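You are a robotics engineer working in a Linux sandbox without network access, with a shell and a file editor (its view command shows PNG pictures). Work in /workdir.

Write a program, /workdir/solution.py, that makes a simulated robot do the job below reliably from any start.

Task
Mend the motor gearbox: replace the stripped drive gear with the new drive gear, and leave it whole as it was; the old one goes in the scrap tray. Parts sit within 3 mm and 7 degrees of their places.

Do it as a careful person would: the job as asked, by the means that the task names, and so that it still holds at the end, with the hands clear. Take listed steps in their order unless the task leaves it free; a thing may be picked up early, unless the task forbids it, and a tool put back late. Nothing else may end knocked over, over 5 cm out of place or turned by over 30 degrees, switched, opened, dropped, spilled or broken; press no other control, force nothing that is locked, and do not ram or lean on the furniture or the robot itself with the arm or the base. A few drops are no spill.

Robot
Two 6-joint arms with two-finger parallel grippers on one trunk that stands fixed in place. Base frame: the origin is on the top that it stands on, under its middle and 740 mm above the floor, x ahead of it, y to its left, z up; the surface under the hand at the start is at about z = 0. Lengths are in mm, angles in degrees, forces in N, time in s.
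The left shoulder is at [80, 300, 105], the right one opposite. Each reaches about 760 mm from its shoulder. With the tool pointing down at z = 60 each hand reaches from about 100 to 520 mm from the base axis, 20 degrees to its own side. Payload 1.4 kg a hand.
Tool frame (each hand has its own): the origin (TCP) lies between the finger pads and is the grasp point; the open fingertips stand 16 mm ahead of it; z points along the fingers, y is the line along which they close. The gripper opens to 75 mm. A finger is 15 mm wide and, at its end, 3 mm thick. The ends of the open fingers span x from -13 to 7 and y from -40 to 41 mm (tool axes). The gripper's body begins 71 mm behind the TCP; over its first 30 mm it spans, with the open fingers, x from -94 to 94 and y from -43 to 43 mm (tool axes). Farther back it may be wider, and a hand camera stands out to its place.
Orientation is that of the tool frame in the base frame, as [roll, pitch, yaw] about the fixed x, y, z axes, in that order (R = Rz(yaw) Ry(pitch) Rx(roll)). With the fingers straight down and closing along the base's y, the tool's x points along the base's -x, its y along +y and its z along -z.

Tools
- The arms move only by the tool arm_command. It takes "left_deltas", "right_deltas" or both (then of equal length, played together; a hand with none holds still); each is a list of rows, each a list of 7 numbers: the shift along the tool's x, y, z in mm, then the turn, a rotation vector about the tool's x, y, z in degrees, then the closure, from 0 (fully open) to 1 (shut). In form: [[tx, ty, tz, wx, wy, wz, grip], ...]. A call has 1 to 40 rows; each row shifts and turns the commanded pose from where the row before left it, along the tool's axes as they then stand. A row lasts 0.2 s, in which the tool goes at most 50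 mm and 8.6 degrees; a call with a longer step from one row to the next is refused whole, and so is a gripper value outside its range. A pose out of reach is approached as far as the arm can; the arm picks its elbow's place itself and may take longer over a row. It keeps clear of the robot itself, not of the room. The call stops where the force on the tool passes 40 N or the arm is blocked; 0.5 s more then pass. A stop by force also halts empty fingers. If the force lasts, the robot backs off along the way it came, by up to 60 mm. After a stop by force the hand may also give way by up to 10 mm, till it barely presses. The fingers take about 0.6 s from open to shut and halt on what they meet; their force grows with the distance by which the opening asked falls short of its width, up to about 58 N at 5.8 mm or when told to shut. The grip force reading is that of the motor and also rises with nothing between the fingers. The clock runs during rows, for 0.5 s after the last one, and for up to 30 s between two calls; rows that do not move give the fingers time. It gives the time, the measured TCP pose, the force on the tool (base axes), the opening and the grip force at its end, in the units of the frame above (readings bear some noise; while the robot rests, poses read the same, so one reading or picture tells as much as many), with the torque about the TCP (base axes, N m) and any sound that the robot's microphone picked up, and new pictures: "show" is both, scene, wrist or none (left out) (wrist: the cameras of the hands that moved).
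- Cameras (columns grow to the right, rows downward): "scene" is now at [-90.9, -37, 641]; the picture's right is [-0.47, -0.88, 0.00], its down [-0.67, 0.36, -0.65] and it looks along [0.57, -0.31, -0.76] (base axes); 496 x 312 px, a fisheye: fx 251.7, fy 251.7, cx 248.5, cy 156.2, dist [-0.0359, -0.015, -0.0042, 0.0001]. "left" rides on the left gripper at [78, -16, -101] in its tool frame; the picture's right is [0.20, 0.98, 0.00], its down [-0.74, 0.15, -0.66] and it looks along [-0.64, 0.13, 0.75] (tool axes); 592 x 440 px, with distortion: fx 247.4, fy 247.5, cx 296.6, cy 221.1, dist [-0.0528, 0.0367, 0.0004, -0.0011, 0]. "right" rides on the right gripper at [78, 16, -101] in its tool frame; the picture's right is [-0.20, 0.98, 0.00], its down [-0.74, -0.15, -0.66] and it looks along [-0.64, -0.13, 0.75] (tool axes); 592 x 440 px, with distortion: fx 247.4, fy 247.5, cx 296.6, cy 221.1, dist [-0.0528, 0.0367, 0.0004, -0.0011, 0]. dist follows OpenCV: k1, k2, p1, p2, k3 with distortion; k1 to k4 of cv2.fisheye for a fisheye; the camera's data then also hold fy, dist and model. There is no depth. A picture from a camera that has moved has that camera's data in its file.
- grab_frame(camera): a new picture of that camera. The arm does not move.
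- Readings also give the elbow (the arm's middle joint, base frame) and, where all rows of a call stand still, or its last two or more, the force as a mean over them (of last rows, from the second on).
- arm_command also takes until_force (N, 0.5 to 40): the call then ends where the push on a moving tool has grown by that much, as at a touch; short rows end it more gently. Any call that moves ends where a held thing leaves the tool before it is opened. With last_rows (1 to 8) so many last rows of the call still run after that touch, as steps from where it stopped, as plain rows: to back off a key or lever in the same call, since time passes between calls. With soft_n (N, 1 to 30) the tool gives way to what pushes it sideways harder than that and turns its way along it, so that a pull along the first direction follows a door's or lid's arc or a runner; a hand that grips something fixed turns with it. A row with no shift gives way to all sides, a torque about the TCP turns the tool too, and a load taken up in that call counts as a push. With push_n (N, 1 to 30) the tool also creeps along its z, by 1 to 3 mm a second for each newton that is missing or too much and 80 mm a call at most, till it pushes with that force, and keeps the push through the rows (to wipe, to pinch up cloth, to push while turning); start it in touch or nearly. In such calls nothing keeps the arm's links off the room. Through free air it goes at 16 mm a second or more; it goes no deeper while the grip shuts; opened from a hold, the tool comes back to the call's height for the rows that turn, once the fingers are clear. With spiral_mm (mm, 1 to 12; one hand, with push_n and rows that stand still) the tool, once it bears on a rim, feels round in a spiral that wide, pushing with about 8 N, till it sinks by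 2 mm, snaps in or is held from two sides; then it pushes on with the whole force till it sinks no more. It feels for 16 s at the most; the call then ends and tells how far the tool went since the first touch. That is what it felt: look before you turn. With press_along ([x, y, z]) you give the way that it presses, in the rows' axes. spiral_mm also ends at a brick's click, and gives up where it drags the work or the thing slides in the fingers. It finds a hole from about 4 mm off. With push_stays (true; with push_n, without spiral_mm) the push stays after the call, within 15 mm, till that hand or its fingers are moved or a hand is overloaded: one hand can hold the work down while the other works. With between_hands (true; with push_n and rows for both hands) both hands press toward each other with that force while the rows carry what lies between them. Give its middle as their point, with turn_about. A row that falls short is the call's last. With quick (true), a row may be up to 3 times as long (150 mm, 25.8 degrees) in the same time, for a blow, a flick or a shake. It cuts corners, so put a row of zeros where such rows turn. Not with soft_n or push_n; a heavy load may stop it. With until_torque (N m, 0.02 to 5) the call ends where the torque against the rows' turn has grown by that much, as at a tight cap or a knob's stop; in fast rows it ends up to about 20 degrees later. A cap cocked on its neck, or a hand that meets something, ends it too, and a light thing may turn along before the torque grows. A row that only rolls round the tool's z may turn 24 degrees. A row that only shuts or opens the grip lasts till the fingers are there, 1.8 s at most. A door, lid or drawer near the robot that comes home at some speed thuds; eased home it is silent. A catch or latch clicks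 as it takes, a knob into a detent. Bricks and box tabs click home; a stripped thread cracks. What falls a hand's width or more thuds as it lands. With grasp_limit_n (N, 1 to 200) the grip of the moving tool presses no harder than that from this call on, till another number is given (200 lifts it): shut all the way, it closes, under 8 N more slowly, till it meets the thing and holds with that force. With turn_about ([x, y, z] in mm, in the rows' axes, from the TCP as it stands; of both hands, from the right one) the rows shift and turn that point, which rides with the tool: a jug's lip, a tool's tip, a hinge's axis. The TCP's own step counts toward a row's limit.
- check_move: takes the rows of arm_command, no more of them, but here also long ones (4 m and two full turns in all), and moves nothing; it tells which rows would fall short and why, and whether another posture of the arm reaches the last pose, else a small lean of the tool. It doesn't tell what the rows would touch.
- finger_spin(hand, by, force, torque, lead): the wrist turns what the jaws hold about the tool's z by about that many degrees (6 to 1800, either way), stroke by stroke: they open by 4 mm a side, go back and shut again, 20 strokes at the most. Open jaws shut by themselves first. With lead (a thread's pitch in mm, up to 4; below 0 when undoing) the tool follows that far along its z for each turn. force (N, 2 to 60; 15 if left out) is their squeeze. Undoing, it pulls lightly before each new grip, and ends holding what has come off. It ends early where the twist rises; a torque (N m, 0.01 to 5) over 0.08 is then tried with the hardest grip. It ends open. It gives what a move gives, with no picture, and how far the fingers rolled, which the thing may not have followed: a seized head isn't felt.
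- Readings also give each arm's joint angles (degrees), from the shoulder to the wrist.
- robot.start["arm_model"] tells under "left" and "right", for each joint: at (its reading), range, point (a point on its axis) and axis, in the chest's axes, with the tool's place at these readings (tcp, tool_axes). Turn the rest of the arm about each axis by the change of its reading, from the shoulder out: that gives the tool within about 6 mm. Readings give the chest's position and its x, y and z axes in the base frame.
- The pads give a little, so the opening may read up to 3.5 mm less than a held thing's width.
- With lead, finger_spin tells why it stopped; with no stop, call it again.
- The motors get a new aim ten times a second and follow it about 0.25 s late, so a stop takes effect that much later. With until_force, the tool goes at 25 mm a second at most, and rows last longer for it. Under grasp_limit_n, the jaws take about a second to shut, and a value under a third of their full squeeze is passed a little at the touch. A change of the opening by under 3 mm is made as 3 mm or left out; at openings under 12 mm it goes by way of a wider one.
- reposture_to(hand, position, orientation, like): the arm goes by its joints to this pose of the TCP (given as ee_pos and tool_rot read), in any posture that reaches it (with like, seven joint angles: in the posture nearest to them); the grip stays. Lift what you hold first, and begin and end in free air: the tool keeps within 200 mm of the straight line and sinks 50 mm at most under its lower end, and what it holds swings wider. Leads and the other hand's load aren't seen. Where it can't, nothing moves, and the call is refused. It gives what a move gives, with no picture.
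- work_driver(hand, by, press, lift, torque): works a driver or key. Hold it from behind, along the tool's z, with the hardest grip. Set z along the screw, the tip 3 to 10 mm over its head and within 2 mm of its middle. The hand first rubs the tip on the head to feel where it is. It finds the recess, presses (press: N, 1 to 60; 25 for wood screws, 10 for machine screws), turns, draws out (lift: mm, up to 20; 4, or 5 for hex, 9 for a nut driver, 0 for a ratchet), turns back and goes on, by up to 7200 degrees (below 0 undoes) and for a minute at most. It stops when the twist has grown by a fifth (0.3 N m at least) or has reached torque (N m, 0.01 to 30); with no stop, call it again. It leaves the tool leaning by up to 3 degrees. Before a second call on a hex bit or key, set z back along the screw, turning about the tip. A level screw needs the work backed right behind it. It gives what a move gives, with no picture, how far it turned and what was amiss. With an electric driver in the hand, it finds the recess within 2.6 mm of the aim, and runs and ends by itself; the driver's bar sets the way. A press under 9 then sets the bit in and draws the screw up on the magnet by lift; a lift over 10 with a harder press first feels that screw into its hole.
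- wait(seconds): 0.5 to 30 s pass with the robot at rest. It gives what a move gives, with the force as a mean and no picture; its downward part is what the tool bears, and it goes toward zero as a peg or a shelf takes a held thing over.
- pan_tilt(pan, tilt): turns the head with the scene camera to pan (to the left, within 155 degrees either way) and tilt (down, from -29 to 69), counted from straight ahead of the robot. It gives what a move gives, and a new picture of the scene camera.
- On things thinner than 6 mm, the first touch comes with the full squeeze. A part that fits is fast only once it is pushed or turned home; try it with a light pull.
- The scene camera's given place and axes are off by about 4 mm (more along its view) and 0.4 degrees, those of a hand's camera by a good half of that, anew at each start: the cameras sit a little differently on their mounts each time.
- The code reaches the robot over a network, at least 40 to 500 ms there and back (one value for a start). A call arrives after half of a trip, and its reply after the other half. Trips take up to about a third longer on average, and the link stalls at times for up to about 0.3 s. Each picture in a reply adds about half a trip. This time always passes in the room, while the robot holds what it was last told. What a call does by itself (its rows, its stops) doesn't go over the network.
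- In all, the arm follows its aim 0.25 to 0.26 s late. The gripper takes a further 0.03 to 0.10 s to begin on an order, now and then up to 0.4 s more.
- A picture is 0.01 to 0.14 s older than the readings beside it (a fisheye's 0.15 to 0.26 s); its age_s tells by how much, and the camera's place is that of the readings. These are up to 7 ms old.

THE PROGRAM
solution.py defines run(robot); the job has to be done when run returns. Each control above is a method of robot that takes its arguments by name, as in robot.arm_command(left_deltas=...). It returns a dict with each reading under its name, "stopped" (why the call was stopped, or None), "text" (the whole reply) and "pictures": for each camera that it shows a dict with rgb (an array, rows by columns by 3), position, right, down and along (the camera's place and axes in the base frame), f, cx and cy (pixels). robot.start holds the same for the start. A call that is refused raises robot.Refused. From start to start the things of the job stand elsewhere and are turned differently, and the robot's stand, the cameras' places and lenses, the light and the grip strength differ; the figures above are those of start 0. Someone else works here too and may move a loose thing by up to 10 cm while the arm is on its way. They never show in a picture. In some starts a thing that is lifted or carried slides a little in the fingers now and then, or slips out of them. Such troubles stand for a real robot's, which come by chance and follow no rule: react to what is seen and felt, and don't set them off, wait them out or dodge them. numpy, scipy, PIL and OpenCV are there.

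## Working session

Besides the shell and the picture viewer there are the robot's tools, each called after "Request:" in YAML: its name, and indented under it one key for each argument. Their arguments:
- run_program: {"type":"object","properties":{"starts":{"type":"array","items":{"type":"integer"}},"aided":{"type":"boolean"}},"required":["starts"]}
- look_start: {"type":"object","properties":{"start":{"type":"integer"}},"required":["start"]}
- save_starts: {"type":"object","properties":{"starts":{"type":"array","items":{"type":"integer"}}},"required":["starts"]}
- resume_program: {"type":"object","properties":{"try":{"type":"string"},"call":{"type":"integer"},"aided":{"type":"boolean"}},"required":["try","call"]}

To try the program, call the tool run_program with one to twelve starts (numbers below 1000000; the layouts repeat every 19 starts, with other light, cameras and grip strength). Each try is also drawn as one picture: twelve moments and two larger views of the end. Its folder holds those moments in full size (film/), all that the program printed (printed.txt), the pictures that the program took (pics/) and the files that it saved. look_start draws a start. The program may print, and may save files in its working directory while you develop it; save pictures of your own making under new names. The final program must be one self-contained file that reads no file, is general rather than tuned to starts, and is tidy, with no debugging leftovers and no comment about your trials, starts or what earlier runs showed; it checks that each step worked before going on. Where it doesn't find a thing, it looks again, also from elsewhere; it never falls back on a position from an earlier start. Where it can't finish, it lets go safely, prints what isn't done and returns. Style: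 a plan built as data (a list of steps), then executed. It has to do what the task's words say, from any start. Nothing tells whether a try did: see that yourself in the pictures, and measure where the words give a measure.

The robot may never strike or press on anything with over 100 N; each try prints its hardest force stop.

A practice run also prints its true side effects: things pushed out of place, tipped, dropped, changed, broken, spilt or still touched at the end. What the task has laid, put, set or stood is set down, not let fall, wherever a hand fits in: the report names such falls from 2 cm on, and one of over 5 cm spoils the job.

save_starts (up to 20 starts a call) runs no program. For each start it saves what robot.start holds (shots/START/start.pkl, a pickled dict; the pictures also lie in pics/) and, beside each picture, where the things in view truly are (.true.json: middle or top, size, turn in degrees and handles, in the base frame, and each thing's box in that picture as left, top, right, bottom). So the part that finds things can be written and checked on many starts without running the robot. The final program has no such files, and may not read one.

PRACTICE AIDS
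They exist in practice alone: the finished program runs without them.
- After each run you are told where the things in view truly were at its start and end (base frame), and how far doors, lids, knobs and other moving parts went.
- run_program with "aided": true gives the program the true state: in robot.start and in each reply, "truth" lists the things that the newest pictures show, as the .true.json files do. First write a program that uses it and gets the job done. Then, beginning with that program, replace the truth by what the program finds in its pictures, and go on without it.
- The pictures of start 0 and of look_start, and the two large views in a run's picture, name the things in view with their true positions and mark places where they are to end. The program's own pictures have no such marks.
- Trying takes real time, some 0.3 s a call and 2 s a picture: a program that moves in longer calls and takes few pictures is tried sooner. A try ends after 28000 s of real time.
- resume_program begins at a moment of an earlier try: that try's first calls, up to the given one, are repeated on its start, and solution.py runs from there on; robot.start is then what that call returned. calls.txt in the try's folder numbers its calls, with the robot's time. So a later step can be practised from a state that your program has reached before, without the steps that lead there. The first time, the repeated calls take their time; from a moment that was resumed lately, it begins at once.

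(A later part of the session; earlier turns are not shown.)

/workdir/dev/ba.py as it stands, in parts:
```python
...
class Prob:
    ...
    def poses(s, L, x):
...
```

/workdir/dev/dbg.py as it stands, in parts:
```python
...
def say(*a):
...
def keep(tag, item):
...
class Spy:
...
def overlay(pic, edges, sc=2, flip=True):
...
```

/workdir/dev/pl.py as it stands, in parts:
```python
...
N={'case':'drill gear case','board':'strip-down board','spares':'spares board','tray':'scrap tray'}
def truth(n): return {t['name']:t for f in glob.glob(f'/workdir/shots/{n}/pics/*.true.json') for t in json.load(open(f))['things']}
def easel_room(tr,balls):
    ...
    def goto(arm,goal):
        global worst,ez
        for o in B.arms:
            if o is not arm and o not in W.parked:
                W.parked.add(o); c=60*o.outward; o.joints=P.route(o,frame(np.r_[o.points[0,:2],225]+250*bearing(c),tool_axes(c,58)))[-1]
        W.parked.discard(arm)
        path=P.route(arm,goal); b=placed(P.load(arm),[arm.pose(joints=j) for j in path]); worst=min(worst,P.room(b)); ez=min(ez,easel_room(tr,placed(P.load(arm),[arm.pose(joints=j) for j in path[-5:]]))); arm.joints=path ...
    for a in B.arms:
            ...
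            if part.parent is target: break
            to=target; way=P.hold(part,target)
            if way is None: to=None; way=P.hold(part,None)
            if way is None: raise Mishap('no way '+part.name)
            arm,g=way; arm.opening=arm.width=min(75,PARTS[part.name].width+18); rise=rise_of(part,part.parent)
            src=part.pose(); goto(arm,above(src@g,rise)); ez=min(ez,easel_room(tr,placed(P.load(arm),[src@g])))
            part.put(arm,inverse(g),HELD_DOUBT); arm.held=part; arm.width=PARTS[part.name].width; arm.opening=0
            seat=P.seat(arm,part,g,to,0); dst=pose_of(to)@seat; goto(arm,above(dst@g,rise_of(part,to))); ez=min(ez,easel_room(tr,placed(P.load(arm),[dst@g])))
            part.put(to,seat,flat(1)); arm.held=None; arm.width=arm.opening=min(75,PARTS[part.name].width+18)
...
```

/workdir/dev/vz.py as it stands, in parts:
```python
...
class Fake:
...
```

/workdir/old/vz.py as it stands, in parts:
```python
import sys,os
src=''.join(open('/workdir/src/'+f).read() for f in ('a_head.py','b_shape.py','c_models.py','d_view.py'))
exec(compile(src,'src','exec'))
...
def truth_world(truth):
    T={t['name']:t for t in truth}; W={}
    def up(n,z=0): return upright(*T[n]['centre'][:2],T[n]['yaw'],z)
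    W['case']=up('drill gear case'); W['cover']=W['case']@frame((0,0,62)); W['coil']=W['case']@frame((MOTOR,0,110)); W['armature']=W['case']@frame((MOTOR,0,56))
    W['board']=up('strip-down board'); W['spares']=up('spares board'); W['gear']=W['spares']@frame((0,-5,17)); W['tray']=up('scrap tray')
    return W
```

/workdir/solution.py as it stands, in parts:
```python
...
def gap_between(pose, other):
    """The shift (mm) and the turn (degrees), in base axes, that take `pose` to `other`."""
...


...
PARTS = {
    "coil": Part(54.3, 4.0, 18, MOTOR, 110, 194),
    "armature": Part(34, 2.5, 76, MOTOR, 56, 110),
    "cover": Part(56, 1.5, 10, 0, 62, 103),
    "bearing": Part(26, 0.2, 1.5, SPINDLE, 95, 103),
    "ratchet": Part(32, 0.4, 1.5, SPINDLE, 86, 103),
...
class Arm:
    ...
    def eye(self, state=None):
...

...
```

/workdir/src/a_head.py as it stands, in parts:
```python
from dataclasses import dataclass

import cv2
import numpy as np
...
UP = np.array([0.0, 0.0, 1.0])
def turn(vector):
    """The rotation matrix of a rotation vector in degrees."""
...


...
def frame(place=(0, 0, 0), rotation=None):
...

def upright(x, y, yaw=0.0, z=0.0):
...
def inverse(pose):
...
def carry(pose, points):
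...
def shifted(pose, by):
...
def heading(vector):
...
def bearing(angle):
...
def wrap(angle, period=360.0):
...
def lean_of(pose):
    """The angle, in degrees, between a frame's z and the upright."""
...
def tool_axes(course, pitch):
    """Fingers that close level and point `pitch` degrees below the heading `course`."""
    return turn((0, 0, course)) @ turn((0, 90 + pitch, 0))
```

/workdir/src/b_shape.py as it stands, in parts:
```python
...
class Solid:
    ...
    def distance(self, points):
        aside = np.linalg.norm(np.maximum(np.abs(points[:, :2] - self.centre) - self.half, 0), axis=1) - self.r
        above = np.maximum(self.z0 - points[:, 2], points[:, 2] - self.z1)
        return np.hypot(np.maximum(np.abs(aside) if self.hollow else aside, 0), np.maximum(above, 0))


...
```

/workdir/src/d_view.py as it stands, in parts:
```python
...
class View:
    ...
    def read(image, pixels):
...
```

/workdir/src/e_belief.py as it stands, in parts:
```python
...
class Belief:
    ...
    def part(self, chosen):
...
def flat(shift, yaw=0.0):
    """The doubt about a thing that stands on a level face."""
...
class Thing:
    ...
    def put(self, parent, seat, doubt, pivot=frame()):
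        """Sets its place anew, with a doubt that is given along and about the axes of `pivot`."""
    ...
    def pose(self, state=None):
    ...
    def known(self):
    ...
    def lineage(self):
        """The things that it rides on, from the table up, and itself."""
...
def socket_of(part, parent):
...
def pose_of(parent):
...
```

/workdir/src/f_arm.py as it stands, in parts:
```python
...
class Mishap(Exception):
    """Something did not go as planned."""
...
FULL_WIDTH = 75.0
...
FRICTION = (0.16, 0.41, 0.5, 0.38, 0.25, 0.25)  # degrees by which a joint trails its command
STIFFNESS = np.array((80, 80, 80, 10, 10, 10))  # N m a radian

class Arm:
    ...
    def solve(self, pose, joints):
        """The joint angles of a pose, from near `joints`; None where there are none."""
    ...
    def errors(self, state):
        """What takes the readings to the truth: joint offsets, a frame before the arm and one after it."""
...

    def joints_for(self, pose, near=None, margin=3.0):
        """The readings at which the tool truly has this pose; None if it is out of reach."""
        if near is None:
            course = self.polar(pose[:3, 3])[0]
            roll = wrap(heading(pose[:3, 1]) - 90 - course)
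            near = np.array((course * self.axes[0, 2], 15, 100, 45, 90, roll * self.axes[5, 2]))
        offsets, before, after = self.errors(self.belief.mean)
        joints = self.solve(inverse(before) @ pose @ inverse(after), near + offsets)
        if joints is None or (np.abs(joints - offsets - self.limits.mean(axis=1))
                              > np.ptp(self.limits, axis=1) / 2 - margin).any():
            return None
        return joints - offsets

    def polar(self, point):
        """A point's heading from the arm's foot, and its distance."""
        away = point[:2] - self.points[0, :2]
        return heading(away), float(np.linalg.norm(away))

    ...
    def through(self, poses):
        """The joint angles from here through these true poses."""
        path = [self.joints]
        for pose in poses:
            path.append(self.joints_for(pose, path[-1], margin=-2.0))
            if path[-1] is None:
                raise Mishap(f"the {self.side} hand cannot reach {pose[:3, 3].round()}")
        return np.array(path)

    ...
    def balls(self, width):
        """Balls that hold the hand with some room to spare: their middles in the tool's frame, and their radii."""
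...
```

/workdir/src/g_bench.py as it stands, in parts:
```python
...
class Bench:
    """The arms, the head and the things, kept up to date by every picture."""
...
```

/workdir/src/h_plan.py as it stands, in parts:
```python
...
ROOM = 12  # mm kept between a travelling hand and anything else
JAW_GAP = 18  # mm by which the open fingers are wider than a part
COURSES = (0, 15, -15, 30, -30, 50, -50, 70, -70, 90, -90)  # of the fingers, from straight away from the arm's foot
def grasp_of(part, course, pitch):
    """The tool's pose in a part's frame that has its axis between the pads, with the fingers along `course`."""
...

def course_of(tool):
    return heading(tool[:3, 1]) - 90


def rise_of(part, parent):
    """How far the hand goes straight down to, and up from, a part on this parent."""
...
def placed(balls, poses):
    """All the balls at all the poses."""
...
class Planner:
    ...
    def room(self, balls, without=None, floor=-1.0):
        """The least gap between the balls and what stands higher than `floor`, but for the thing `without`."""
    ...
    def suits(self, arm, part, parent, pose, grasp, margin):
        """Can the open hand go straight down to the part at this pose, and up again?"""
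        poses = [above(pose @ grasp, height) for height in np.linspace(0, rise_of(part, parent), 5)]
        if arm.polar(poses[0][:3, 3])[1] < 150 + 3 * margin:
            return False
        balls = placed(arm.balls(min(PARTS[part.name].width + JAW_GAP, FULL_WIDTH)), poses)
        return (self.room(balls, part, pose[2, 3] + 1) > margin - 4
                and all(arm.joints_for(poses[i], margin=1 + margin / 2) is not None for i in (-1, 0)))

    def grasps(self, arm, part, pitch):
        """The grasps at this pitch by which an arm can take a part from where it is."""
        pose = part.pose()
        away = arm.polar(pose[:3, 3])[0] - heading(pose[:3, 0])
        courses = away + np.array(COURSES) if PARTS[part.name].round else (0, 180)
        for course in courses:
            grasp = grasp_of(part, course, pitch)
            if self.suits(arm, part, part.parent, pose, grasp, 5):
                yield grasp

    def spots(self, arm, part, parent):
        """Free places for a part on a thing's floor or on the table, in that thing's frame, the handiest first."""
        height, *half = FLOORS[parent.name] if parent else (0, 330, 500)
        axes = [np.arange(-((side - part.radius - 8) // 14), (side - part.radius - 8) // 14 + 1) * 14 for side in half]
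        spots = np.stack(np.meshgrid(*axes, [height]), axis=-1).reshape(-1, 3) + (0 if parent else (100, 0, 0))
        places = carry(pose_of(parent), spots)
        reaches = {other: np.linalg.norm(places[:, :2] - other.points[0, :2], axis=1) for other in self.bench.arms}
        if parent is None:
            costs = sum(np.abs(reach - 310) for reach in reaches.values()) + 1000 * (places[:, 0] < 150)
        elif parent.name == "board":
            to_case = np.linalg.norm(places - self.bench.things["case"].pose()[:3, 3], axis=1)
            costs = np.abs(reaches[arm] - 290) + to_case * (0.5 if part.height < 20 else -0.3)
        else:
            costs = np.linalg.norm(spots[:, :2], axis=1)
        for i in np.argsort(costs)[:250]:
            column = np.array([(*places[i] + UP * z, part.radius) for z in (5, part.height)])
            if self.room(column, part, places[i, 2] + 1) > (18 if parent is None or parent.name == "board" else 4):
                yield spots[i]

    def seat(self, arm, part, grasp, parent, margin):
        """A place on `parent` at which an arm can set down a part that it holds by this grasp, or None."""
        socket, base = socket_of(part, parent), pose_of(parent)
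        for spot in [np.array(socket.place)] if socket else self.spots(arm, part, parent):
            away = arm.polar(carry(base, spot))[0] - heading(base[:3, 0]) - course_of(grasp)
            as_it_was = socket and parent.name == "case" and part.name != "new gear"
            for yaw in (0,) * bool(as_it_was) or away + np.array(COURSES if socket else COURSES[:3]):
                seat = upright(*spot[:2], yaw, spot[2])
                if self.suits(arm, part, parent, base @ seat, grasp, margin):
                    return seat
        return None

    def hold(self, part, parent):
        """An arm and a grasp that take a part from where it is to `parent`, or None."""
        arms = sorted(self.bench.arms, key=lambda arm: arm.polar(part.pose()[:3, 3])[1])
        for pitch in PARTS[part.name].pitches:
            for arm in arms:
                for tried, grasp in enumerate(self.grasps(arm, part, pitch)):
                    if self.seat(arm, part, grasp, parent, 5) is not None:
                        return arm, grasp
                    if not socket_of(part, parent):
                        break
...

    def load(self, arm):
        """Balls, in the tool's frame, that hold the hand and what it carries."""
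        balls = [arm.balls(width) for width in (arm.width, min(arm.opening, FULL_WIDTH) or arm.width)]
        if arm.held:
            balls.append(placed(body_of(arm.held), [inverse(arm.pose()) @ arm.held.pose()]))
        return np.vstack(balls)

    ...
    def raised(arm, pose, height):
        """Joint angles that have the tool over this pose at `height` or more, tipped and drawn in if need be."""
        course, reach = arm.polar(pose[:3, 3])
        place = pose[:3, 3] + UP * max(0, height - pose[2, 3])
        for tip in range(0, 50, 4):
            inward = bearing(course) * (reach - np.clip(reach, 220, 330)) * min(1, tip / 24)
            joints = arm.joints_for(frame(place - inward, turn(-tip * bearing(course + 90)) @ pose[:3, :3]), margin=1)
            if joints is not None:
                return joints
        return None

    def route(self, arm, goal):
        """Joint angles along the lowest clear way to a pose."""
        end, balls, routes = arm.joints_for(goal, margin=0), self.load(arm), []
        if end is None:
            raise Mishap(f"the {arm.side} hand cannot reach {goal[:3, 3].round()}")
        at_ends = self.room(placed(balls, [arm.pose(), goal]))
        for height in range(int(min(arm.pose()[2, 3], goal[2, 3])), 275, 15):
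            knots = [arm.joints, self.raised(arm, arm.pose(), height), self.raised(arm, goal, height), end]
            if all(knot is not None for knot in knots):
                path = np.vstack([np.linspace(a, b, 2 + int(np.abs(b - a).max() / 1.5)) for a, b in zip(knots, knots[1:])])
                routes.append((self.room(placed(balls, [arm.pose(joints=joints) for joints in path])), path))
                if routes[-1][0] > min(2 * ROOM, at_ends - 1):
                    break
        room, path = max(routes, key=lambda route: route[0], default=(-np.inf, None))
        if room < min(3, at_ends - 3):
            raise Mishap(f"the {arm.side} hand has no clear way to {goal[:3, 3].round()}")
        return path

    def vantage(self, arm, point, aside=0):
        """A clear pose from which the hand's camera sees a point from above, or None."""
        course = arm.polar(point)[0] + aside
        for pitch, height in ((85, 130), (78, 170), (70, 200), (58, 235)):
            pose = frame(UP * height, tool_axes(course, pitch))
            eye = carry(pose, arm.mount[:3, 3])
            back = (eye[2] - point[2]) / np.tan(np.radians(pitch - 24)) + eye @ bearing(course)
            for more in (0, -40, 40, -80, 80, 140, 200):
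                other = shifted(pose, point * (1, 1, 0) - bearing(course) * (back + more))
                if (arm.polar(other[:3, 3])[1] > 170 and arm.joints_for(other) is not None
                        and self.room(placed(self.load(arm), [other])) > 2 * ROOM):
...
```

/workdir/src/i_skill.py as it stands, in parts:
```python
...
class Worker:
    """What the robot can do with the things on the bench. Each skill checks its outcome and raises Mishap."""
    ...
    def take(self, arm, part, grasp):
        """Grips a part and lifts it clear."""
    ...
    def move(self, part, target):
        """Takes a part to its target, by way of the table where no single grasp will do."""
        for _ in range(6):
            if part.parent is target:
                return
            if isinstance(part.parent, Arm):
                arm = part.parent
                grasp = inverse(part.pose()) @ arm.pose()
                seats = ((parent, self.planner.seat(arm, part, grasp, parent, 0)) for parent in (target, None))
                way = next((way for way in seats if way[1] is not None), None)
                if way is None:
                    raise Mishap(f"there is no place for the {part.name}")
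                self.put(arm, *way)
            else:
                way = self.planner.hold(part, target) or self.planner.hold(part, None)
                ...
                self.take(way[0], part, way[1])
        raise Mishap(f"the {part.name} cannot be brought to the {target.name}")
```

```bash
cd /workdir; python - <<'E'
def sub(f,a,b):
    s=open(f).read(); assert s.count(a)==1,(f,a,s.count(a)); open(f,'w').write(s.replace(a,b))
sub('src/b_shape.py','''        aside = np.linalg.norm(np.maximum(np.abs(points[:, :2] - self.centre) - self.half, 0), axis=1) - self.r
        above = np.maximum(self.z0 - points[:, 2], points[:, 2] - self.z1)
        return np.hypot(np.maximum(np.abs(aside) if self.hollow else aside, 0), np.maximum(above, 0))
''','''        beyond = np.abs(points[:, :2] - self.centre) - self.half
        aside = np.linalg.norm(np.maximum(beyond, 0), axis=1) + np.minimum(beyond.max(axis=1), 0) - self.r
        over = np.maximum(self.z0 - points[:, 2], points[:, 2] - self.z1)
        return np.hypot(np.maximum(np.abs(aside) if self.hollow else aside, 0), np.maximum(over, 0))
''')
E
cat > dev/t.py <<'E'
from vz import *
import json
def truth(n): return {t['name']:t for f in glob.glob(f'/workdir/shots/{n}/pics/*.true.json') for t in json.load(open(f))['things']}
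for n in (11,12,16,6):
    W=Worker(Fake(n)); B=W.bench; P=W.planner; tr=truth(n); T=B.things
    c=tr['drill gear case']; T['case'].put(None,upright(*c['centre'][:2],c['yaw']),flat(1,1)); print(n,c['centre'],c['yaw'])
    for arm in B.arms:
      for course in (0,180):
        for pitch in (50,60,70,80,90,100):
            g=T['cover'].pose()@grasp_of(T['cover'],course,pitch)
            js=[arm.joints_for(above(g,h),margin=-30) for h in (0,55)]
            if js[1] is not None and abs(js[1][5])<125: print('  ',arm.side,course,pitch,np.round(arm.polar(g[:3,3])),js[1].round())
E
cd dev; python t.py
```

```text
11 [398.0, 135.0, 51.0] -113.0
   left 0 50 [-25. 376.] [  14.   27.   69.   91.   51. -102.]
   left 0 60 [-25. 376.] [ 18.  25.  70.  88.  60. -95.]
   left 0 70 [-25. 376.] [ 23.  24.  70.  86.  70. -90.]
   left 0 80 [-26. 376.] [ 28.  24.  70.  85.  80. -85.]
   left 0 90 [-26. 376.] [ 33.  25.  70.  85.  90. -80.]
   left 0 100 [-27. 376.] [ 37.  27.  69.  86. 100. -75.]
   left 180 50 [-27. 377.] [ 38.  31.  64.  98. 128. 109.]
   left 180 60 [-27. 376.] [ 34.  27.  66.  92. 119. 102.]
   left 180 70 [-27. 376.] [ 29.  25.  68.  89. 110.  96.]
   left 180 80 [-26. 376.] [ 24.  24.  70.  86. 100.  91.]
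   left 180 90 [-26. 376.] [19. 24. 72. 85. 90. 86.]
   left 180 100 [-26. 376.] [15. 25. 73. 84. 80. 81.]
   right 180 50 [ 52. 543.] [ 50.  36.  58.  46.  79. -13.]
12 [354.0, 109.0, 51.0] -131.0
   left 0 50 [-32. 352.] [  20.   27.   70.  100.   53. -116.]
   left 0 60 [-32. 352.] [  25.   23.   73.   93.   61. -108.]
   left 0 70 [-32. 351.] [  30.   20.   76.   88.   70. -102.]
   left 0 80 [-33. 351.] [ 35.  18.  79.  85.  80. -96.]
   left 0 90 [-33. 350.] [ 40.  17.  81.  82.  90. -91.]
   left 0 100 [-34. 350.] [ 45.  17.  83.  80. 100. -86.]
   left 180 50 [-34. 350.] [ 46.  18.  82.  85. 130.  97.]
   left 180 60 [-34. 350.] [ 41.  17.  81.  82. 120.  90.]
   left 180 70 [-34. 350.] [ 36.  17.  80.  82. 110.  85.]
   left 180 80 [-33. 350.] [ 31.  18.  79.  82. 100.  80.]
   left 180 90 [-33. 351.] [26. 20. 77. 83. 90. 75.]
   left 180 100 [-32. 351.] [21. 23. 76. 85. 81. 70.]
   right 180 50 [ 54. 496.] [55. 23. 79. 38. 94.  5.]
   right 180 60 [ 54. 498.] [55. 34. 58. 58. 93.  5.]
16 [422.0, 149.0, 51.0] -102.0
   left 0 50 [-21. 391.] [ 11.  26.  71.  84.  50. -92.]
   left 0 60 [-22. 391.] [ 15.  26.  69.  84.  60. -86.]
   left 0 70 [-22. 392.] [ 20.  27.  66.  84.  70. -82.]
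   left 0 80 [-22. 392.] [ 24.  28.  64.  86.  80. -77.]
   left 0 90 [-23. 392.] [ 29.  31.  61.  88.  90. -73.]
   left 0 100 [-23. 393.] [ 33.  35.  58.  91.  99. -69.]
   left 180 50 [-24. 394.] [ 34.  41.  48. 108. 127. 118.]
   left 180 60 [-24. 393.] [ 30.  36.  54. 101. 118. 110.]
   left 180 70 [-23. 393.] [ 25.  31.  59.  94. 109. 104.]
   left 180 80 [-23. 392.] [ 21.  28.  64.  90. 100.  99.]
   left 180 90 [-22. 392.] [16. 26. 68. 86. 90. 94.]
   left 180 100 [-22. 392.] [12. 26. 71. 83. 80. 90.]
   right 180 50 [ 51. 569.] [ 47.  51.  32.  61.  71. -25.]
6 [278.0, 66.0, 51.0] -125.0
   left 0 50 [-46. 318.] [ 32.  10.  93.  80.  50. -94.]
   left 0 60 [-46. 319.] [ 38.   9.  91.  79.  60. -87.]
   left 0 70 [-46. 319.] [ 44.   9.  89.  78.  70. -81.]
   left 0 80 [-47. 320.] [ 49.  11.  88.  79.  80. -76.]
   left 0 90 [-47. 320.] [ 55.  13.  86.  81.  90. -70.]
   left 0 100 [-48. 321.] [ 59.  17.  84.  84.  99. -65.]
   left 180 50 [-48. 322.] [ 60.  22.  77. 100. 126. 122.]
   left 180 60 [-48. 321.] [ 56.  17.  81.  93. 118. 114.]
   left 180 70 [-48. 321.] [ 50.  13.  84.  88. 109. 106.]
   left 180 80 [-47. 320.] [ 45.  11.  88.  84. 100. 100.]
   left 180 90 [-47. 320.] [39.  9. 91. 80. 90. 94.]
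   left 180 100 [-46. 319.] [33.  9. 93. 78. 80. 88.]
   right 180 50 [ 59. 418.] [ 60.   6. 101.  34.  93.   4.]
   right 180 60 [ 59. 420.] [60. 15. 86. 49. 92.  4.]
   right 180 70 [ 59. 422.] [59. 25. 69. 66. 92.  4.]
   right 180 80 [ 59. 425.] [59. 39. 47. 84. 91.  4.]
```

```bash
cd /workdir; cat > dev/ed.py <<'E'
def sub(f,a,b):
    f='/workdir/src/'+f; s=open(f).read(); assert s.count(a)==1,(f,a,s.count(a)); open(f,'w').write(s.replace(a,b))
def between(f,a,b,new):
    f='/workdir/src/'+f; s=open(f).read(); assert s.count(a)==1,(f,a,s.count(a)); i=s.index(a); j=s.index(b,i+1) if b else len(s); open(f,'w').write(s[:i]+new+s[j:])
E
cd dev; python - <<'E'
from ed import *
between('f_arm.py','    def joints_for(','    def polar(','''    def joints_for(self, pose, near=None, margin=1.0, tips=(0,)):
        """The readings at which the tool truly has this pose, tipped outward by the first of `tips` that will do."""
        course = self.polar(pose[:3, 3])[0]
        if near is None:
            roll = wrap(course_of(pose) - course)
            near = np.array((course * self.axes[0, 2], 15, 100, 45, 90, roll * self.axes[5, 2]))
        offsets, before, after = self.errors(self.belief.mean)
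        for tip in tips:
            tipped = frame(pose[:3, 3], turn(-tip * bearing(course + 90)) @ pose[:3, :3])
            joints = self.solve(inverse(before) @ tipped @ inverse(after), near + offsets)
            if joints is not None and (np.abs(joints - offsets - self.limits.mean(axis=1))
                                       < np.ptp(self.limits, axis=1) / 2 - margin).all():
                return joints - offsets
        return None

''')
sub('f_arm.py','self.joints_for(pose, path[-1], margin=-2.0)','self.joints_for(pose, path[-1], tips=SMALL_TIPS)')
sub('f_arm.py','''STIFFNESS = ''','''SMALL_TIPS = np.arange(0, 8, 0.5)  # degrees by which a pose may be missed at the end of a joint's range
STIFFNESS = ''')
sub('h_plan.py','''def course_of(tool):
    return heading(tool[:3, 1]) - 90


''','')
sub('a_head.py','''    return turn((0, 0, course)) @ turn((0, 90 + pitch, 0))
''','''    return turn((0, 0, course)) @ turn((0, 90 + pitch, 0))


def course_of(tool):
    return heading(tool[:3, 1]) - 90
''')
sub('h_plan.py','''JAW_GAP =''','''MARGINS = (10, 5, 0)  # mm to spare where a hand works: the most that can be had is taken
JAW_GAP =''')
between('h_plan.py','        if arm.polar(poses[0][:3, 3])[1] < 150','    def spots(','''        balls = placed(arm.balls(min(PARTS[part.name].width + JAW_GAP, FULL_WIDTH)), poses)
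        return (arm.polar(pose[:3, 3])[1] > 160 + 4 * margin and self.room(balls, part, pose[2, 3] + 1) > margin - 3
                and arm.joints_for(poses[-1], margin=1 + 0.4 * margin, tips=(0, 4 - 0.4 * margin)) is not None
                and arm.joints_for(poses[0], margin=2 + 0.4 * margin) is not None)

    def grasps(self, arm, part, pitch, margin):
        """The grasps at this pitch by which an arm can take a part from where it is."""
        pose = part.pose()
        away = arm.polar(pose[:3, 3])[0] - heading(pose[:3, 0])
        courses = away + np.array(COURSES) if PARTS[part.name].round else (0, 180)
        grasps = (grasp_of(part, course, pitch) for course in courses)
        return (grasp for grasp in grasps if self.suits(arm, part, part.parent, pose, grasp, margin))

''')
between('h_plan.py','    def spots(','    def load(','''    def spots(self, arm, part, parent):
        """Free places for a part on a thing's floor or on the table, in that thing's frame, the handiest first."""
        height, *half = FLOORS[parent.name] if parent else (0, 150, 500)
        counts = (np.array(half) - part.radius - 8) // 14
        spots = np.stack(np.meshgrid(*(14 * np.arange(-count, count + 1) for count in counts), [height]), axis=-1)
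        spots = spots.reshape(-1, 3) + (0 if parent else (300, 0, 0))
        places = carry(pose_of(parent), spots)
        reaches = {other: np.linalg.norm(places[:, :2] - other.points[0, :2], axis=1) for other in self.bench.arms}
        if parent is None:
            costs = sum(np.abs(reach - 310) for reach in reaches.values())
        elif parent.name == "board":
            to_case = np.linalg.norm(places - self.bench.things["case"].pose()[:3, 3], axis=1)
            costs = np.abs(reaches[arm] - 290) + to_case * (0.5 if part.height < 20 else -0.3)
        else:
            costs = np.linalg.norm(spots[:, :2], axis=1)
        for i in np.argsort(costs)[:250]:
            column = np.array([(*places[i] + UP * z, part.radius) for z in (5, part.height)])
            if self.room(column, part, places[i, 2] + 1) > 14:
                yield spots[i]

    def seats(self, arm, part, grasp, parent, margin):
        """The places on `parent` at which an arm can set down a part that it holds by this grasp."""
        socket, base = socket_of(part, parent), pose_of(parent)
        as_it_was = socket and parent.name == "case" and part.name != "new gear"
        for spot in [np.array(socket.place)] if socket else self.spots(arm, part, parent):
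            away = arm.polar(carry(base, spot))[0] - heading(base[:3, 0]) - course_of(grasp)
            for yaw in [0] if as_it_was else away + np.array(COURSES if socket else COURSES[:5]):
                seat = upright(*spot[:2], yaw, spot[2])
                if self.suits(arm, part, parent, base @ seat, grasp, margin):
                    yield seat

    def ways(self, part, target):
        """The ways to bring a part to its target, or else to the table: (arm, grasp, parent, seat), the best first."""
        arms = sorted(self.bench.arms, key=lambda arm: arm.polar(part.pose()[:3, 3])[1])
        for parent, margin in product((target, None), MARGINS):
            if isinstance(part.parent, Arm):
                holds = [(part.parent, inverse(part.pose()) @ part.parent.pose())]
            else:
                holds = ((arm, grasp) for pitch in PARTS[part.name].pitches for arm in arms
                         for grasp in islice(self.grasps(arm, part, pitch, margin), None if socket_of(part, parent) else 1))
            for arm, grasp in holds:
                for seat in self.seats(arm, part, grasp, parent, margin):
                    yield arm, grasp, parent, seat

''')
between('h_plan.py','        """Joint angles that have the tool over','    def route(','''        """Joint angles that have the tool over this pose at `height` or more, tipped if need be."""
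        course, reach = arm.polar(pose[:3, 3])
        lift = max(0, height - pose[2, 3])
        outward = bearing(course) * np.clip(220 - reach, 0, lift)
        return arm.joints_for(shifted(pose, UP * lift + outward), tips=range(0, 46, 3))

''')
sub('h_plan.py','arm.joints_for(goal, margin=0)','arm.joints_for(goal, tips=SMALL_TIPS)')
sub('h_plan.py','arm.joints_for(other) is not None','arm.joints_for(other, margin=3) is not None')
sub('a_head.py','from dataclasses import dataclass\n','from dataclasses import dataclass\nfrom itertools import islice, product\n')
between('i_skill.py','        for _ in range(6):\n            if part.parent is target','        raise Mishap(f"the {part.name} cannot be brought','''        for _ in range(6):
            if part.parent is target:
                return
            way = next(self.planner.ways(part, target), None)
            if way is None:
                break
            arm, grasp, parent, seat = way
            if arm.held:
                self.put(arm, parent, seat)
            else:
                self.take(arm, part, grasp)
''')
s=open('pl.py').read()
s=s.replace('''to=target; way=P.hold(part,target)
            if way is None: to=None; way=P.hold(part,None)''','way=next(P.ways(part,target),None)').replace('arm,g=way;','arm,g,to,seat=way;').replace('seat=P.seat(arm,part,g,to,0);','_,_,to,seat=next(P.ways(part,target));')
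s=s.replace("worst=min(worst,P.room(b));","worst=min(worst,P.room(b)); (out.append('<room %.0f ends %.0f %.0f>'%(P.room(b),P.room(placed(P.load(arm),[arm.pose()])),P.room(placed(P.load(arm),[goal])))) if P.room(b)<5 else 0);")
open('pl.py','w').write(s)
E
export OMP_NUM_THREADS=1; (timeout 550 python pl.py 0 1 2 3 4 5 6 7 8 > /tmp/a.txt 2>&1 &) ; timeout 550 python pl.py 9 10 11 12 13 14 15 16 17 18 > /tmp/b.txt 2>&1; sleep 5; cat /tmp/a.txt /tmp/b.txt
```

```text
0 37s room 6 easel 86 coilL p56 364/0>277/0 | armatL p60 365/0>258/0 | coverL p60 356/-38>220/30 | beariL p80 350/0>316/-30 | ratchL p80 350/0>215/30 | spaceL p80 350/0>179/30 | old gL p64 346/0>548/0 | new gL p80 449/0>350/0 | spaceL p80 179/30>350/0 | ratchL p80 215/30>350/0 | beariL p80 316/-30>350/0 | coverL p60 220/30>356/-38 | armatL p60 258/0>365/0 | coilL p56 277/0>364/0
1 30s room 12 easel 64 coilL p56 373/0>279/0 | armatL p60 374/0>314/0 | coverL p75 367/-36>260/0 | beariL p80 357/0>336/0 | ratchL p80 357/0>331/-15 | spaceL p80 357/0>221/-30 | old gL p64 354/0>564/0 | new gL p80 441/0>357/0 | spaceL p80 221/-30>357/0 | ratchL p80 331/-15>357/0 | beariL p80 336/0>357/0 | coverL p75 260/0>367/-36 | armatL p60 314/0>374/0 | coilL p56 279/0>373/0
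2 27s room 10 easel 48 coilL p56 295/0>287/0 | armatL p60 296/0>278/0 | coverL p75 287/-1>224/-30 | beariL p80 275/0>299/0 | ratchL p80 275/0>215/30 | spaceL p80 275/0>230/0 | old gR p80 403/0>255/0 | new gR p80 369/0>403/0 | spaceL p80 230/0>275/0 | ratchL p80 215/30>275/0 | beariL p80 299/0>275/0 | coverL p75 224/-30>287/-1 | armatL p60 278/0>296/0 | coilL p56 287/0>295/0
3 22s room 2 easel 60 coilL p56 342/0>283/0 | armatL p60 343/0>277/0 | coverL p75 336/-33>200/30 | beariL p80 326/0>269/0 | ratchL p80 326/0>322/-30 | spaceL p80 326/0>224/30 | <room 2 ends 2 28> | old gL p64 322/0>562/0 | new gL p80 428/0>326/0 | spaceL p80 224/30>326/0 | ratchL p80 322/-30>326/0 | beariL p80 269/0>326/0 | coverL p75 200/30>336/-33 | armatL p60 277/0>343/0 | coilL p56 283/0>342/0
4 24s room 10 easel 54 coilL p56 287/0>289/0 | armatL p60 288/0>350/0 | coverL p75 279/-16>281/-15 | beariL p80 268/0>353/0 | ratchL p80 268/0>351/0 | spaceL p80 268/0>327/30 | old gR p72 451/0>328/0 | new gL p80 462/0>268/0 | spaceL p80 327/30>268/0 | ratchL p80 351/0>268/0 | beariL p80 353/0>268/0 | coverL p75 281/-15>279/-16 | armatL p60 350/0>288/0 | coilL p56 289/0>287/0
5 33s room 12 easel 94 coilL p56 334/0>287/0 | armatL p60 335/0>282/0 | coverL p68 336/-72>221/30 | beariL p80 332/0>329/-30 | ratchL p80 332/0>230/30 | spaceL p80 332/0>201/30 | old gR p64 504/0>262/0 | new gL p80 452/0>332/0 | spaceL p80 201/30>332/0 | ratchL p80 230/30>332/0 | beariL p80 329/-30>332/0 | coverL p68 221/30>336/-72 | armatL p60 282/0>335/0 | coilL p56 287/0>334/0
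6 29s room 10 easel 103 coilL p56 315/0>289/0 | armatL p60 316/0>326/0 | coverL p75 319/-77>244/30 | beariL p80 315/0>294/-29 | ratchL p80 315/0>345/0 | spaceL p80 315/0>336/30 | old gR p72 435/0>256/0 | new gR p72 363/0>435/0 | spaceL p80 336/30>315/0 | ratchL p80 345/0>315/0 | beariL p80 294/-30>315/0 | coverL p75 244/30>319/-77 | armatL p60 326/0>316/0 | coilL p56 289/0>315/0
7 34s room 12 easel 63 coilL p56 229/15>285/0 | armatL p60 229/0>324/0 | coverL p75 229/-64>273/0 | beariL p80 223/0>346/0 | ratchL p80 223/0>338/-15 | spaceL p80 223/0>229/-30 | old gL p64 219/15>562/0 | new gL p80 479/0>223/0 | spaceL p80 229/-30>223/0 | ratchL p80 338/-15>223/0 | beariL p80 346/0>223/0 | coverL p75 273/0>229/-64 | armatL p60 324/0>229/0 | coilL p56 285/0>229/15
8 28s room 8 easel 52 coilL p56 291/0>281/0 | armatL p60 292/0>323/0 | coverL p75 294/-77>248/0 | beariL p80 290/0>317/0 | ratchL p80 290/0>344/-30 | spaceL p80 290/0>346/0 | old gL p72 289/0>517/0 | new gL p80 372/0>290/0 | spaceL p80 346/0>290/0 | ratchL p80 344/-30>290/0 | beariL p80 317/0>290/0 | coverL p75 248/0>294/-77 | armatL p60 323/0>292/0 | coilL p56 281/0>291/0
9 32s room 12 easel 79 coilL p56 288/0>289/0 | armatL p60 289/0>282/0 | coverL p75 292/-76>201/30 | beariL p80 288/0>266/0 | ratchL p80 288/0>322/-30 | spaceL p80 288/0>224/30 | old gR p72 482/0>358/0 | new gL p80 438/0>288/0 | spaceL p80 224/30>288/0 | ratchL p80 322/-30>288/0 | beariL p80 266/0>288/0 | coverL p75 201/30>292/-76 | armatL p60 282/0>289/0 | coilL p56 289/0>288/0
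10 30s room 12 easel 83 coilL p56 337/0>281/0 | armatL p60 338/0>307/0 | coverL p75 336/-61>215/14 | beariL p80 330/0>265/-15 | ratchL p80 330/0>345/0 | spaceL p80 330/0>328/30 | old gL p72 328/0>516/0 | new gL p80 406/0>330/0 | spaceL p80 328/30>330/0 | ratchL p80 345/0>330/0 | beariL p80 265/-15>330/0 | coverL p75 215/14>336/-61 | armatL p60 307/0>338/0 | coilL p56 281/0>337/0
11 35s room 6 easel 74 coilL p56 369/0>285/0 | armatL p60 370/0>269/0 | coverL p75 375/-86>215/-30 | beariL p80 374/0>217/14 | ratchL p72 372/0>238/-30 | spaceL p80 374/0>179/29 | old gL p64 370/0>549/0 | new gL p80 478/0>374/0 | spaceL p80 179/30>374/0 | ratchL p72 238/-30>372/0 | beariL p80 217/15>374/0 | coverL p75 215/-30>375/-86 | armatL p60 269/0>370/0 | coilL p56 285/0>369/0
12 26s room 12 easel 87 coilL p56 342/0>279/0 | armatL p60 342/0>288/0 | coverL p75 350/82>228/15 | beariL p80 351/0>302/0 | ratchL p80 351/0>327/-15 | spaceL p80 351/0>210/30 | old gL p64 347/0>560/0 | new gL p80 451/0>351/0 | spaceL p80 210/30>351/0 | ratchL p80 327/-15>351/0 | beariL p80 302/0>351/0 | coverL p75 228/15>350/82 | armatL p60 288/0>342/0 | coilL p56 279/0>342/0
13 23s room 12 easel 41 coilL p56 353/0>280/0 | armatL p60 353/0>290/0 | coverL p75 355/-74>202/30 | beariL p80 351/0>261/0 | ratchL p80 351/0>331/-15 | spaceL p80 351/0>359/-15 | old gR p64 513/0>359/0 | new gL p80 452/0>351/0 | spaceL p80 359/-15>351/0 | ratchL p80 331/-15>351/0 | beariL p80 261/0>351/0 | coverL p75 202/30>355/-74 | armatL p60 290/0>353/0 | coilL p56 280/0>353/0
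14 34s room 12 easel 94 coilL p56 395/0>280/0 | armatL p60 396/0>284/0 | coverL p75 389/-30>227/-30 | beariL p80 378/0>322/-29 | ratchL p80 378/0>221/30 | spaceL p80 378/0>189/30 | old gR p58 537/0>357/0 | new gL p80 463/0>378/0 | spaceL p80 189/30>378/0 | ratchL p80 221/30>378/0 | beariL p80 322/-30>378/0 | coverL p75 227/-30>389/-30 | armatL p60 284/0>396/0 | coilL p56 280/0>395/0
15 26s room 8 easel 72 coilL p56 331/0>289/0 | armatL p60 331/0>296/0 | coverL p75 325/-34>253/0 | beariL p80 315/0>329/0 | ratchL p80 315/0>227/30 | spaceL p80 315/0>211/-30 | old gR p80 395/0>311/0 | new gR p80 312/0>395/0 | spaceL p80 211/-30>315/0 | ratchL p80 227/29>315/0 | beariL p80 329/0>315/0 | coverL p75 253/0>325/-34 | armatL p60 296/0>331/0 | coilL p56 289/0>331/0
16 25s room 8 easel 70 coilL p56 387/0>281/0 | armatL p60 388/0>317/0 | coverL p75 391/-79>223/14 | beariL p80 388/0>286/0 | ratchL p80 388/0>323/29 | spaceL p80 388/0>346/0 | old gL p64 384/0>553/0 | new gL p80 469/0>388/0 | spaceL p80 346/0>388/0 | ratchL p80 323/30>388/0 | beariL p80 286/0>388/0 | coverL p75 223/14>391/-79 | armatL p60 317/0>388/0 | coilL p56 281/0>387/0
17 28s room 12 easel 84 coilL p56 332/0>278/0 | armatL p60 333/0>280/0 | coverL p75 326/-34>203/30 | beariL p80 316/0>271/0 | ratchL p80 316/0>315/-30 | spaceL p80 316/0>217/30 | old gL p72 314/0>509/0 | new gL p80 399/0>316/0 | spaceL p80 217/30>316/0 | ratchL p80 315/-30>316/0 | beariL p80 271/0>316/0 | coverL p75 203/30>326/-34 | armatL p60 280/0>333/0 | coilL p56 278/0>332/0
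18 21s room 12 easel 80 coilL p56 256/0>283/0 | armatL p60 257/0>366/0 | coverL p75 252/-44>349/0 | beariL p80 243/0>292/0 | ratchL p80 243/0>254/0 | spaceL p80 243/0>333/0 | old gR p72 485/0>293/0 | new gL p80 442/0>243/0 | spaceL p80 333/0>243/0 | ratchL p80 254/0>243/0 | beariL p80 292/0>243/0 | coverL p75 349/0>252/-44 | armatL p60 366/0>257/0 | coilL p56 283/0>256/0
```

```bash
cd /workdir; df -h . | tail -1; du -sh runs/*; cat > dev/mk.sh <<'E'
#!/bin/bash
cd /workdir; cat src/[a-z]_*.py dev/dbg.py dev/${1:-main}.py > solution.py; python -m py_compile solution.py
E
cat > dev/main.py <<'E'
TN = {'case': 'drill gear case', 'board': 'strip-down board', 'spares': 'spares board', 'tray': 'scrap tray', 'coil': 'field coil', 'armature': 'armature', 'cover': 'gear cover',
      'bearing': 'ball bearing', 'ratchet': 'hammer ratchet', 'spacer': 'spindle spacer', 'old gear': 'stripped drive gear', 'new gear': 'drive gear'}
SPY = None
def pname(p): return getattr(p, 'name', getattr(p, 'side', None))
_look = Bench.look
def look(s, camera):
    t0 = time.process_time(); arm = isinstance(camera, Arm); before = camera.eye(); bp = camera.pose() if arm else before
    fit = _look(s, camera)
    err = ''
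    for t in SPY.last.get('truth', []):
        for k, v in TN.items():
            th = s.things[k]
            if v == t['name'] and th.known() and (th is camera.held or th is FOCUS[0] or th is FOCUS[1]):
                p = th.pose(); c = carry(p, UP * (th.height / 2 if k in PARTS else t['centre'][2]))
                err += ' %s%s t%s/%.1f' % (k, (c - t['centre']).round(1), t['tilt'], lean_of(p))
    say('LOOK', SPY.n, pname(camera) or 'head', '%.1fs' % (time.process_time() - t0), ' '.join('%s %.2f' % (t.name, f) for t, f in s.seen.items()), 'moved', gap_between(bp, camera.pose() if arm else camera.eye()).round(1),
        'held %s' % s.belief.mean[camera.held.block].round(1) if camera.held else '', 'ERR' + err if err else '')
    if fit is not None: cv2.imwrite('v%03d%s.jpg' % (SPY.n, '' if arm else 'h'), overlay(camera.picture, fit.edges, 2), [cv2.IMWRITE_JPEG_QUALITY, 70])
    keep('look', dict(n=SPY.n, side=pname(camera) or 'scene', pic={k: (cv2.imencode('.jpg', v, [cv2.IMWRITE_JPEG_QUALITY, 95])[1] if k == 'rgb' else v) for k, v in camera.picture.items()}, eye=camera.eye(), truth=dict(SPY.truth),
                      **(dict(mount=camera.mount, width=camera.width, joints=camera.joints) if arm else {}),
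                      things={t.name: (t.pose(), pname(t.parent)) for t in s.known()}))
    return fit
Bench.look = look
FOCUS = [None, None]
def traced(cls, name, after=None):
    f = getattr(cls, name)
    def g(s, *a, **k):
        label = [pname(x) if isinstance(x, (Thing, Arm)) else x for x in a if isinstance(x, (Thing, Arm, int, float, bool, str))]
        if name == 'take': FOCUS[:] = a[1], a[1].lineage()[0]
        if name == 'put': FOCUS[:] = a[0].held, a[1].lineage()[0] if a[1] else None
        say('>>', name, *label, '#%d' % SPY.n); t0 = time.process_time()
        try: r = f(s, *a, **k)
        except Mishap as m:
            say('!!', name, *label, m)
            if not getattr(m, 'told', 0): m.told = 1; print('#%d' % SPY.n, name, *label, '-', m)
            raise
        if after: say('<<', name, after(s, r, *a), '%.0fs' % (time.process_time() - t0))
        return r
    setattr(cls, name, g)
for n_ in ('move', 'take', 'put', 'find', 'survey', 'feel', 'park'): traced(Worker, n_)
traced(Worker, 'settle', lambda s, r, arm, aim, *a: gap_between(aim(), arm.pose()).round(1))
traced(Worker, 'lower', lambda s, r, arm, aim, *a: gap_between(aim(), arm.pose()).round(1))
traced(Bench, 'locate', lambda s, r, cam, th, *a: (r, th.pose()[:3, 3].round(), round(heading(th.pose()[:3, 0]))) if r else r)
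traced(Arm, 'find_mount', lambda s, r, *a: r)
_run = run
def run(robot):
    global SPY
    SPY = Spy(robot)
    _run(SPY)
    print('calls', SPY.n, 'time', SPY.last.get('time_s'), 'cpu %.0f' % time.process_time())
E
dev/mk.sh
```

```text
/dev/vda        252G  1.9G   80G   3% /
16M	runs/002_start2
34M	runs/003_start2
55M	runs/004_start0
55M	runs/004_start14
53M	runs/004_start5
40M	runs/005_start5
161M	runs/006_start5
4.0M	runs/007_start5
```

Request:
run_program:
  starts: [2,4]
  aided: true

```text
start 2: the program ran to its end; ended at 329 s after 75 calls; force stops 0; side effects: none; picture: runs/008_start2/film.png
truly, at the start (base frame, mm): drill gear case middle [225.0, 62.0, 51.0], turned -57.0 degrees; drive gear middle [372.0, -99.0, 22.0], turned -99.0 degrees; armature middle [232.0, 51.0, 125.0], turned -57.0 degrees; field coil middle [232.0, 51.0, 136.0], turned -57.0 degrees; gear cover middle [225.0, 62.0, 86.0], turned -57.0 degrees; scrap top [316.0, -274.0, 4.0], turned -126.0 degrees; scrap tray middle [316.0, -274.0, 14.0], turned -126.0 degrees; strip-down board middle [273.0, 369.0, 33.0], turned -81.0 degrees; spares board middle [377.0, -100.0, 13.0], turned -99.0 degrees; gearbox leaflet middle [552.0, 49.0, 133.0], turned -87.0 degrees
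truly, at the end (base frame, mm): drill gear case middle [225.0, 62.0, 51.0], turned -57.0 degrees; drive gear middle [372.0, -99.0, 22.0], turned -99.0 degrees; spindle spacer middle [231.0, 361.0, 13.0], turned 48.0 degrees; hammer ratchet middle [234.0, 433.0, 14.0], turned 50.0 degrees; ball bearing middle [255.0, 394.0, 13.0], turned 54.0 degrees; armature middle [336.0, 371.0, 80.0], turned 13.0 degrees; field coil middle [284.0, 469.0, 35.0], turned 35.0 degrees; gear cover middle [300.0, 288.0, 33.0], turned -17.0 degrees; stripped drive gear middle [218.0, 73.0, 73.0], turned -57.0 degrees; spares board middle [377.0, -100.0, 13.0], turned -99.0 degrees; strip-down board middle [273.0, 369.0, 33.0], turned -81.0 degrees; gearbox leaflet middle [552.0, 49.0, 133.0], turned -87.0 degrees; scrap tray middle [316.0, -274.0, 14.0], turned -126.0 degrees
#75 settle right 1.3 old gear - the old gear is not where it was
Stopped, as the old gear is not where it was. Not done: move old gear tray; move new gear case; move spacer case; move ratchet case; move bearing case; move cover case; move armature case; move coil case; end
calls 75 time 328.6 cpu 160

start 4: the program ran to its end; ended at 190 s after 42 calls; force stops 0; side effects: none; picture: runs/008_start4/film.png
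truly, at the start (base frame, mm): drill gear case middle [260.0, 101.0, 51.0], turned -61.0 degrees; drive gear middle [357.0, -56.0, 22.0], turned -87.0 degrees; armature middle [266.0, 89.0, 125.0], turned -61.0 degrees; field coil middle [266.0, 89.0, 136.0], turned -61.0 degrees; gear cover middle [260.0, 101.0, 86.0], turned -61.0 degrees; scrap top [379.0, -206.0, 4.0], turned -99.0 degrees; scrap tray middle [379.0, -206.0, 14.0], turned -99.0 degrees; strip-down board middle [341.0, 404.0, 33.0], turned -88.0 degrees; gearbox leaflet middle [592.0, 110.0, 133.0], turned -94.0 degrees; spares board middle [362.0, -56.0, 13.0], turned -87.0 degrees
truly, at the end (base frame, mm): drill gear case middle [260.0, 101.0, 51.0], turned -61.0 degrees; drive gear middle [357.0, -56.0, 22.0], turned -87.0 degrees; spindle spacer middle [254.0, 112.0, 82.0], turned -61.0 degrees; hammer ratchet middle [254.0, 112.0, 90.0], turned -61.0 degrees; ball bearing middle [254.0, 112.0, 99.0], turned -61.0 degrees; armature middle [403.0, 398.0, 80.0], turned 0.0 degrees; field coil middle [310.0, 459.0, 35.0], turned 17.0 degrees; gear cover middle [415.0, 230.0, 24.0], turned 114.0 degrees; stripped drive gear middle [254.0, 112.0, 73.0], turned -61.0 degrees; scrap top [379.0, -206.0, 4.0], turned -99.0 degrees; strip-down board middle [341.0, 404.0, 33.0], turned -88.0 degrees; gearbox leaflet middle [595.0, 110.0, 133.0], turned -95.0 degrees; spares board middle [362.0, -56.0, 13.0], turned -87.0 degrees; scrap tray middle [379.0, -206.0, 14.0], turned -99.0 degrees
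#42 put left board - the left hand was stopped: stopped in row 8 (left hand): the held thing left the tool; the commanded pose is now the measured one
Stopped, as the left hand was stopped: stopped in row 8 (left hand): the held thing left the tool; the commanded pose is now the measured one. Not done: move cover board; move bearing board; move ratchet board; move spacer board; move old gear tray; move new gear case; move spacer case; move ratchet case; move bearing case; move cover case; move armature case; move coil case; end
calls 42 time 189.7 cpu 88
```

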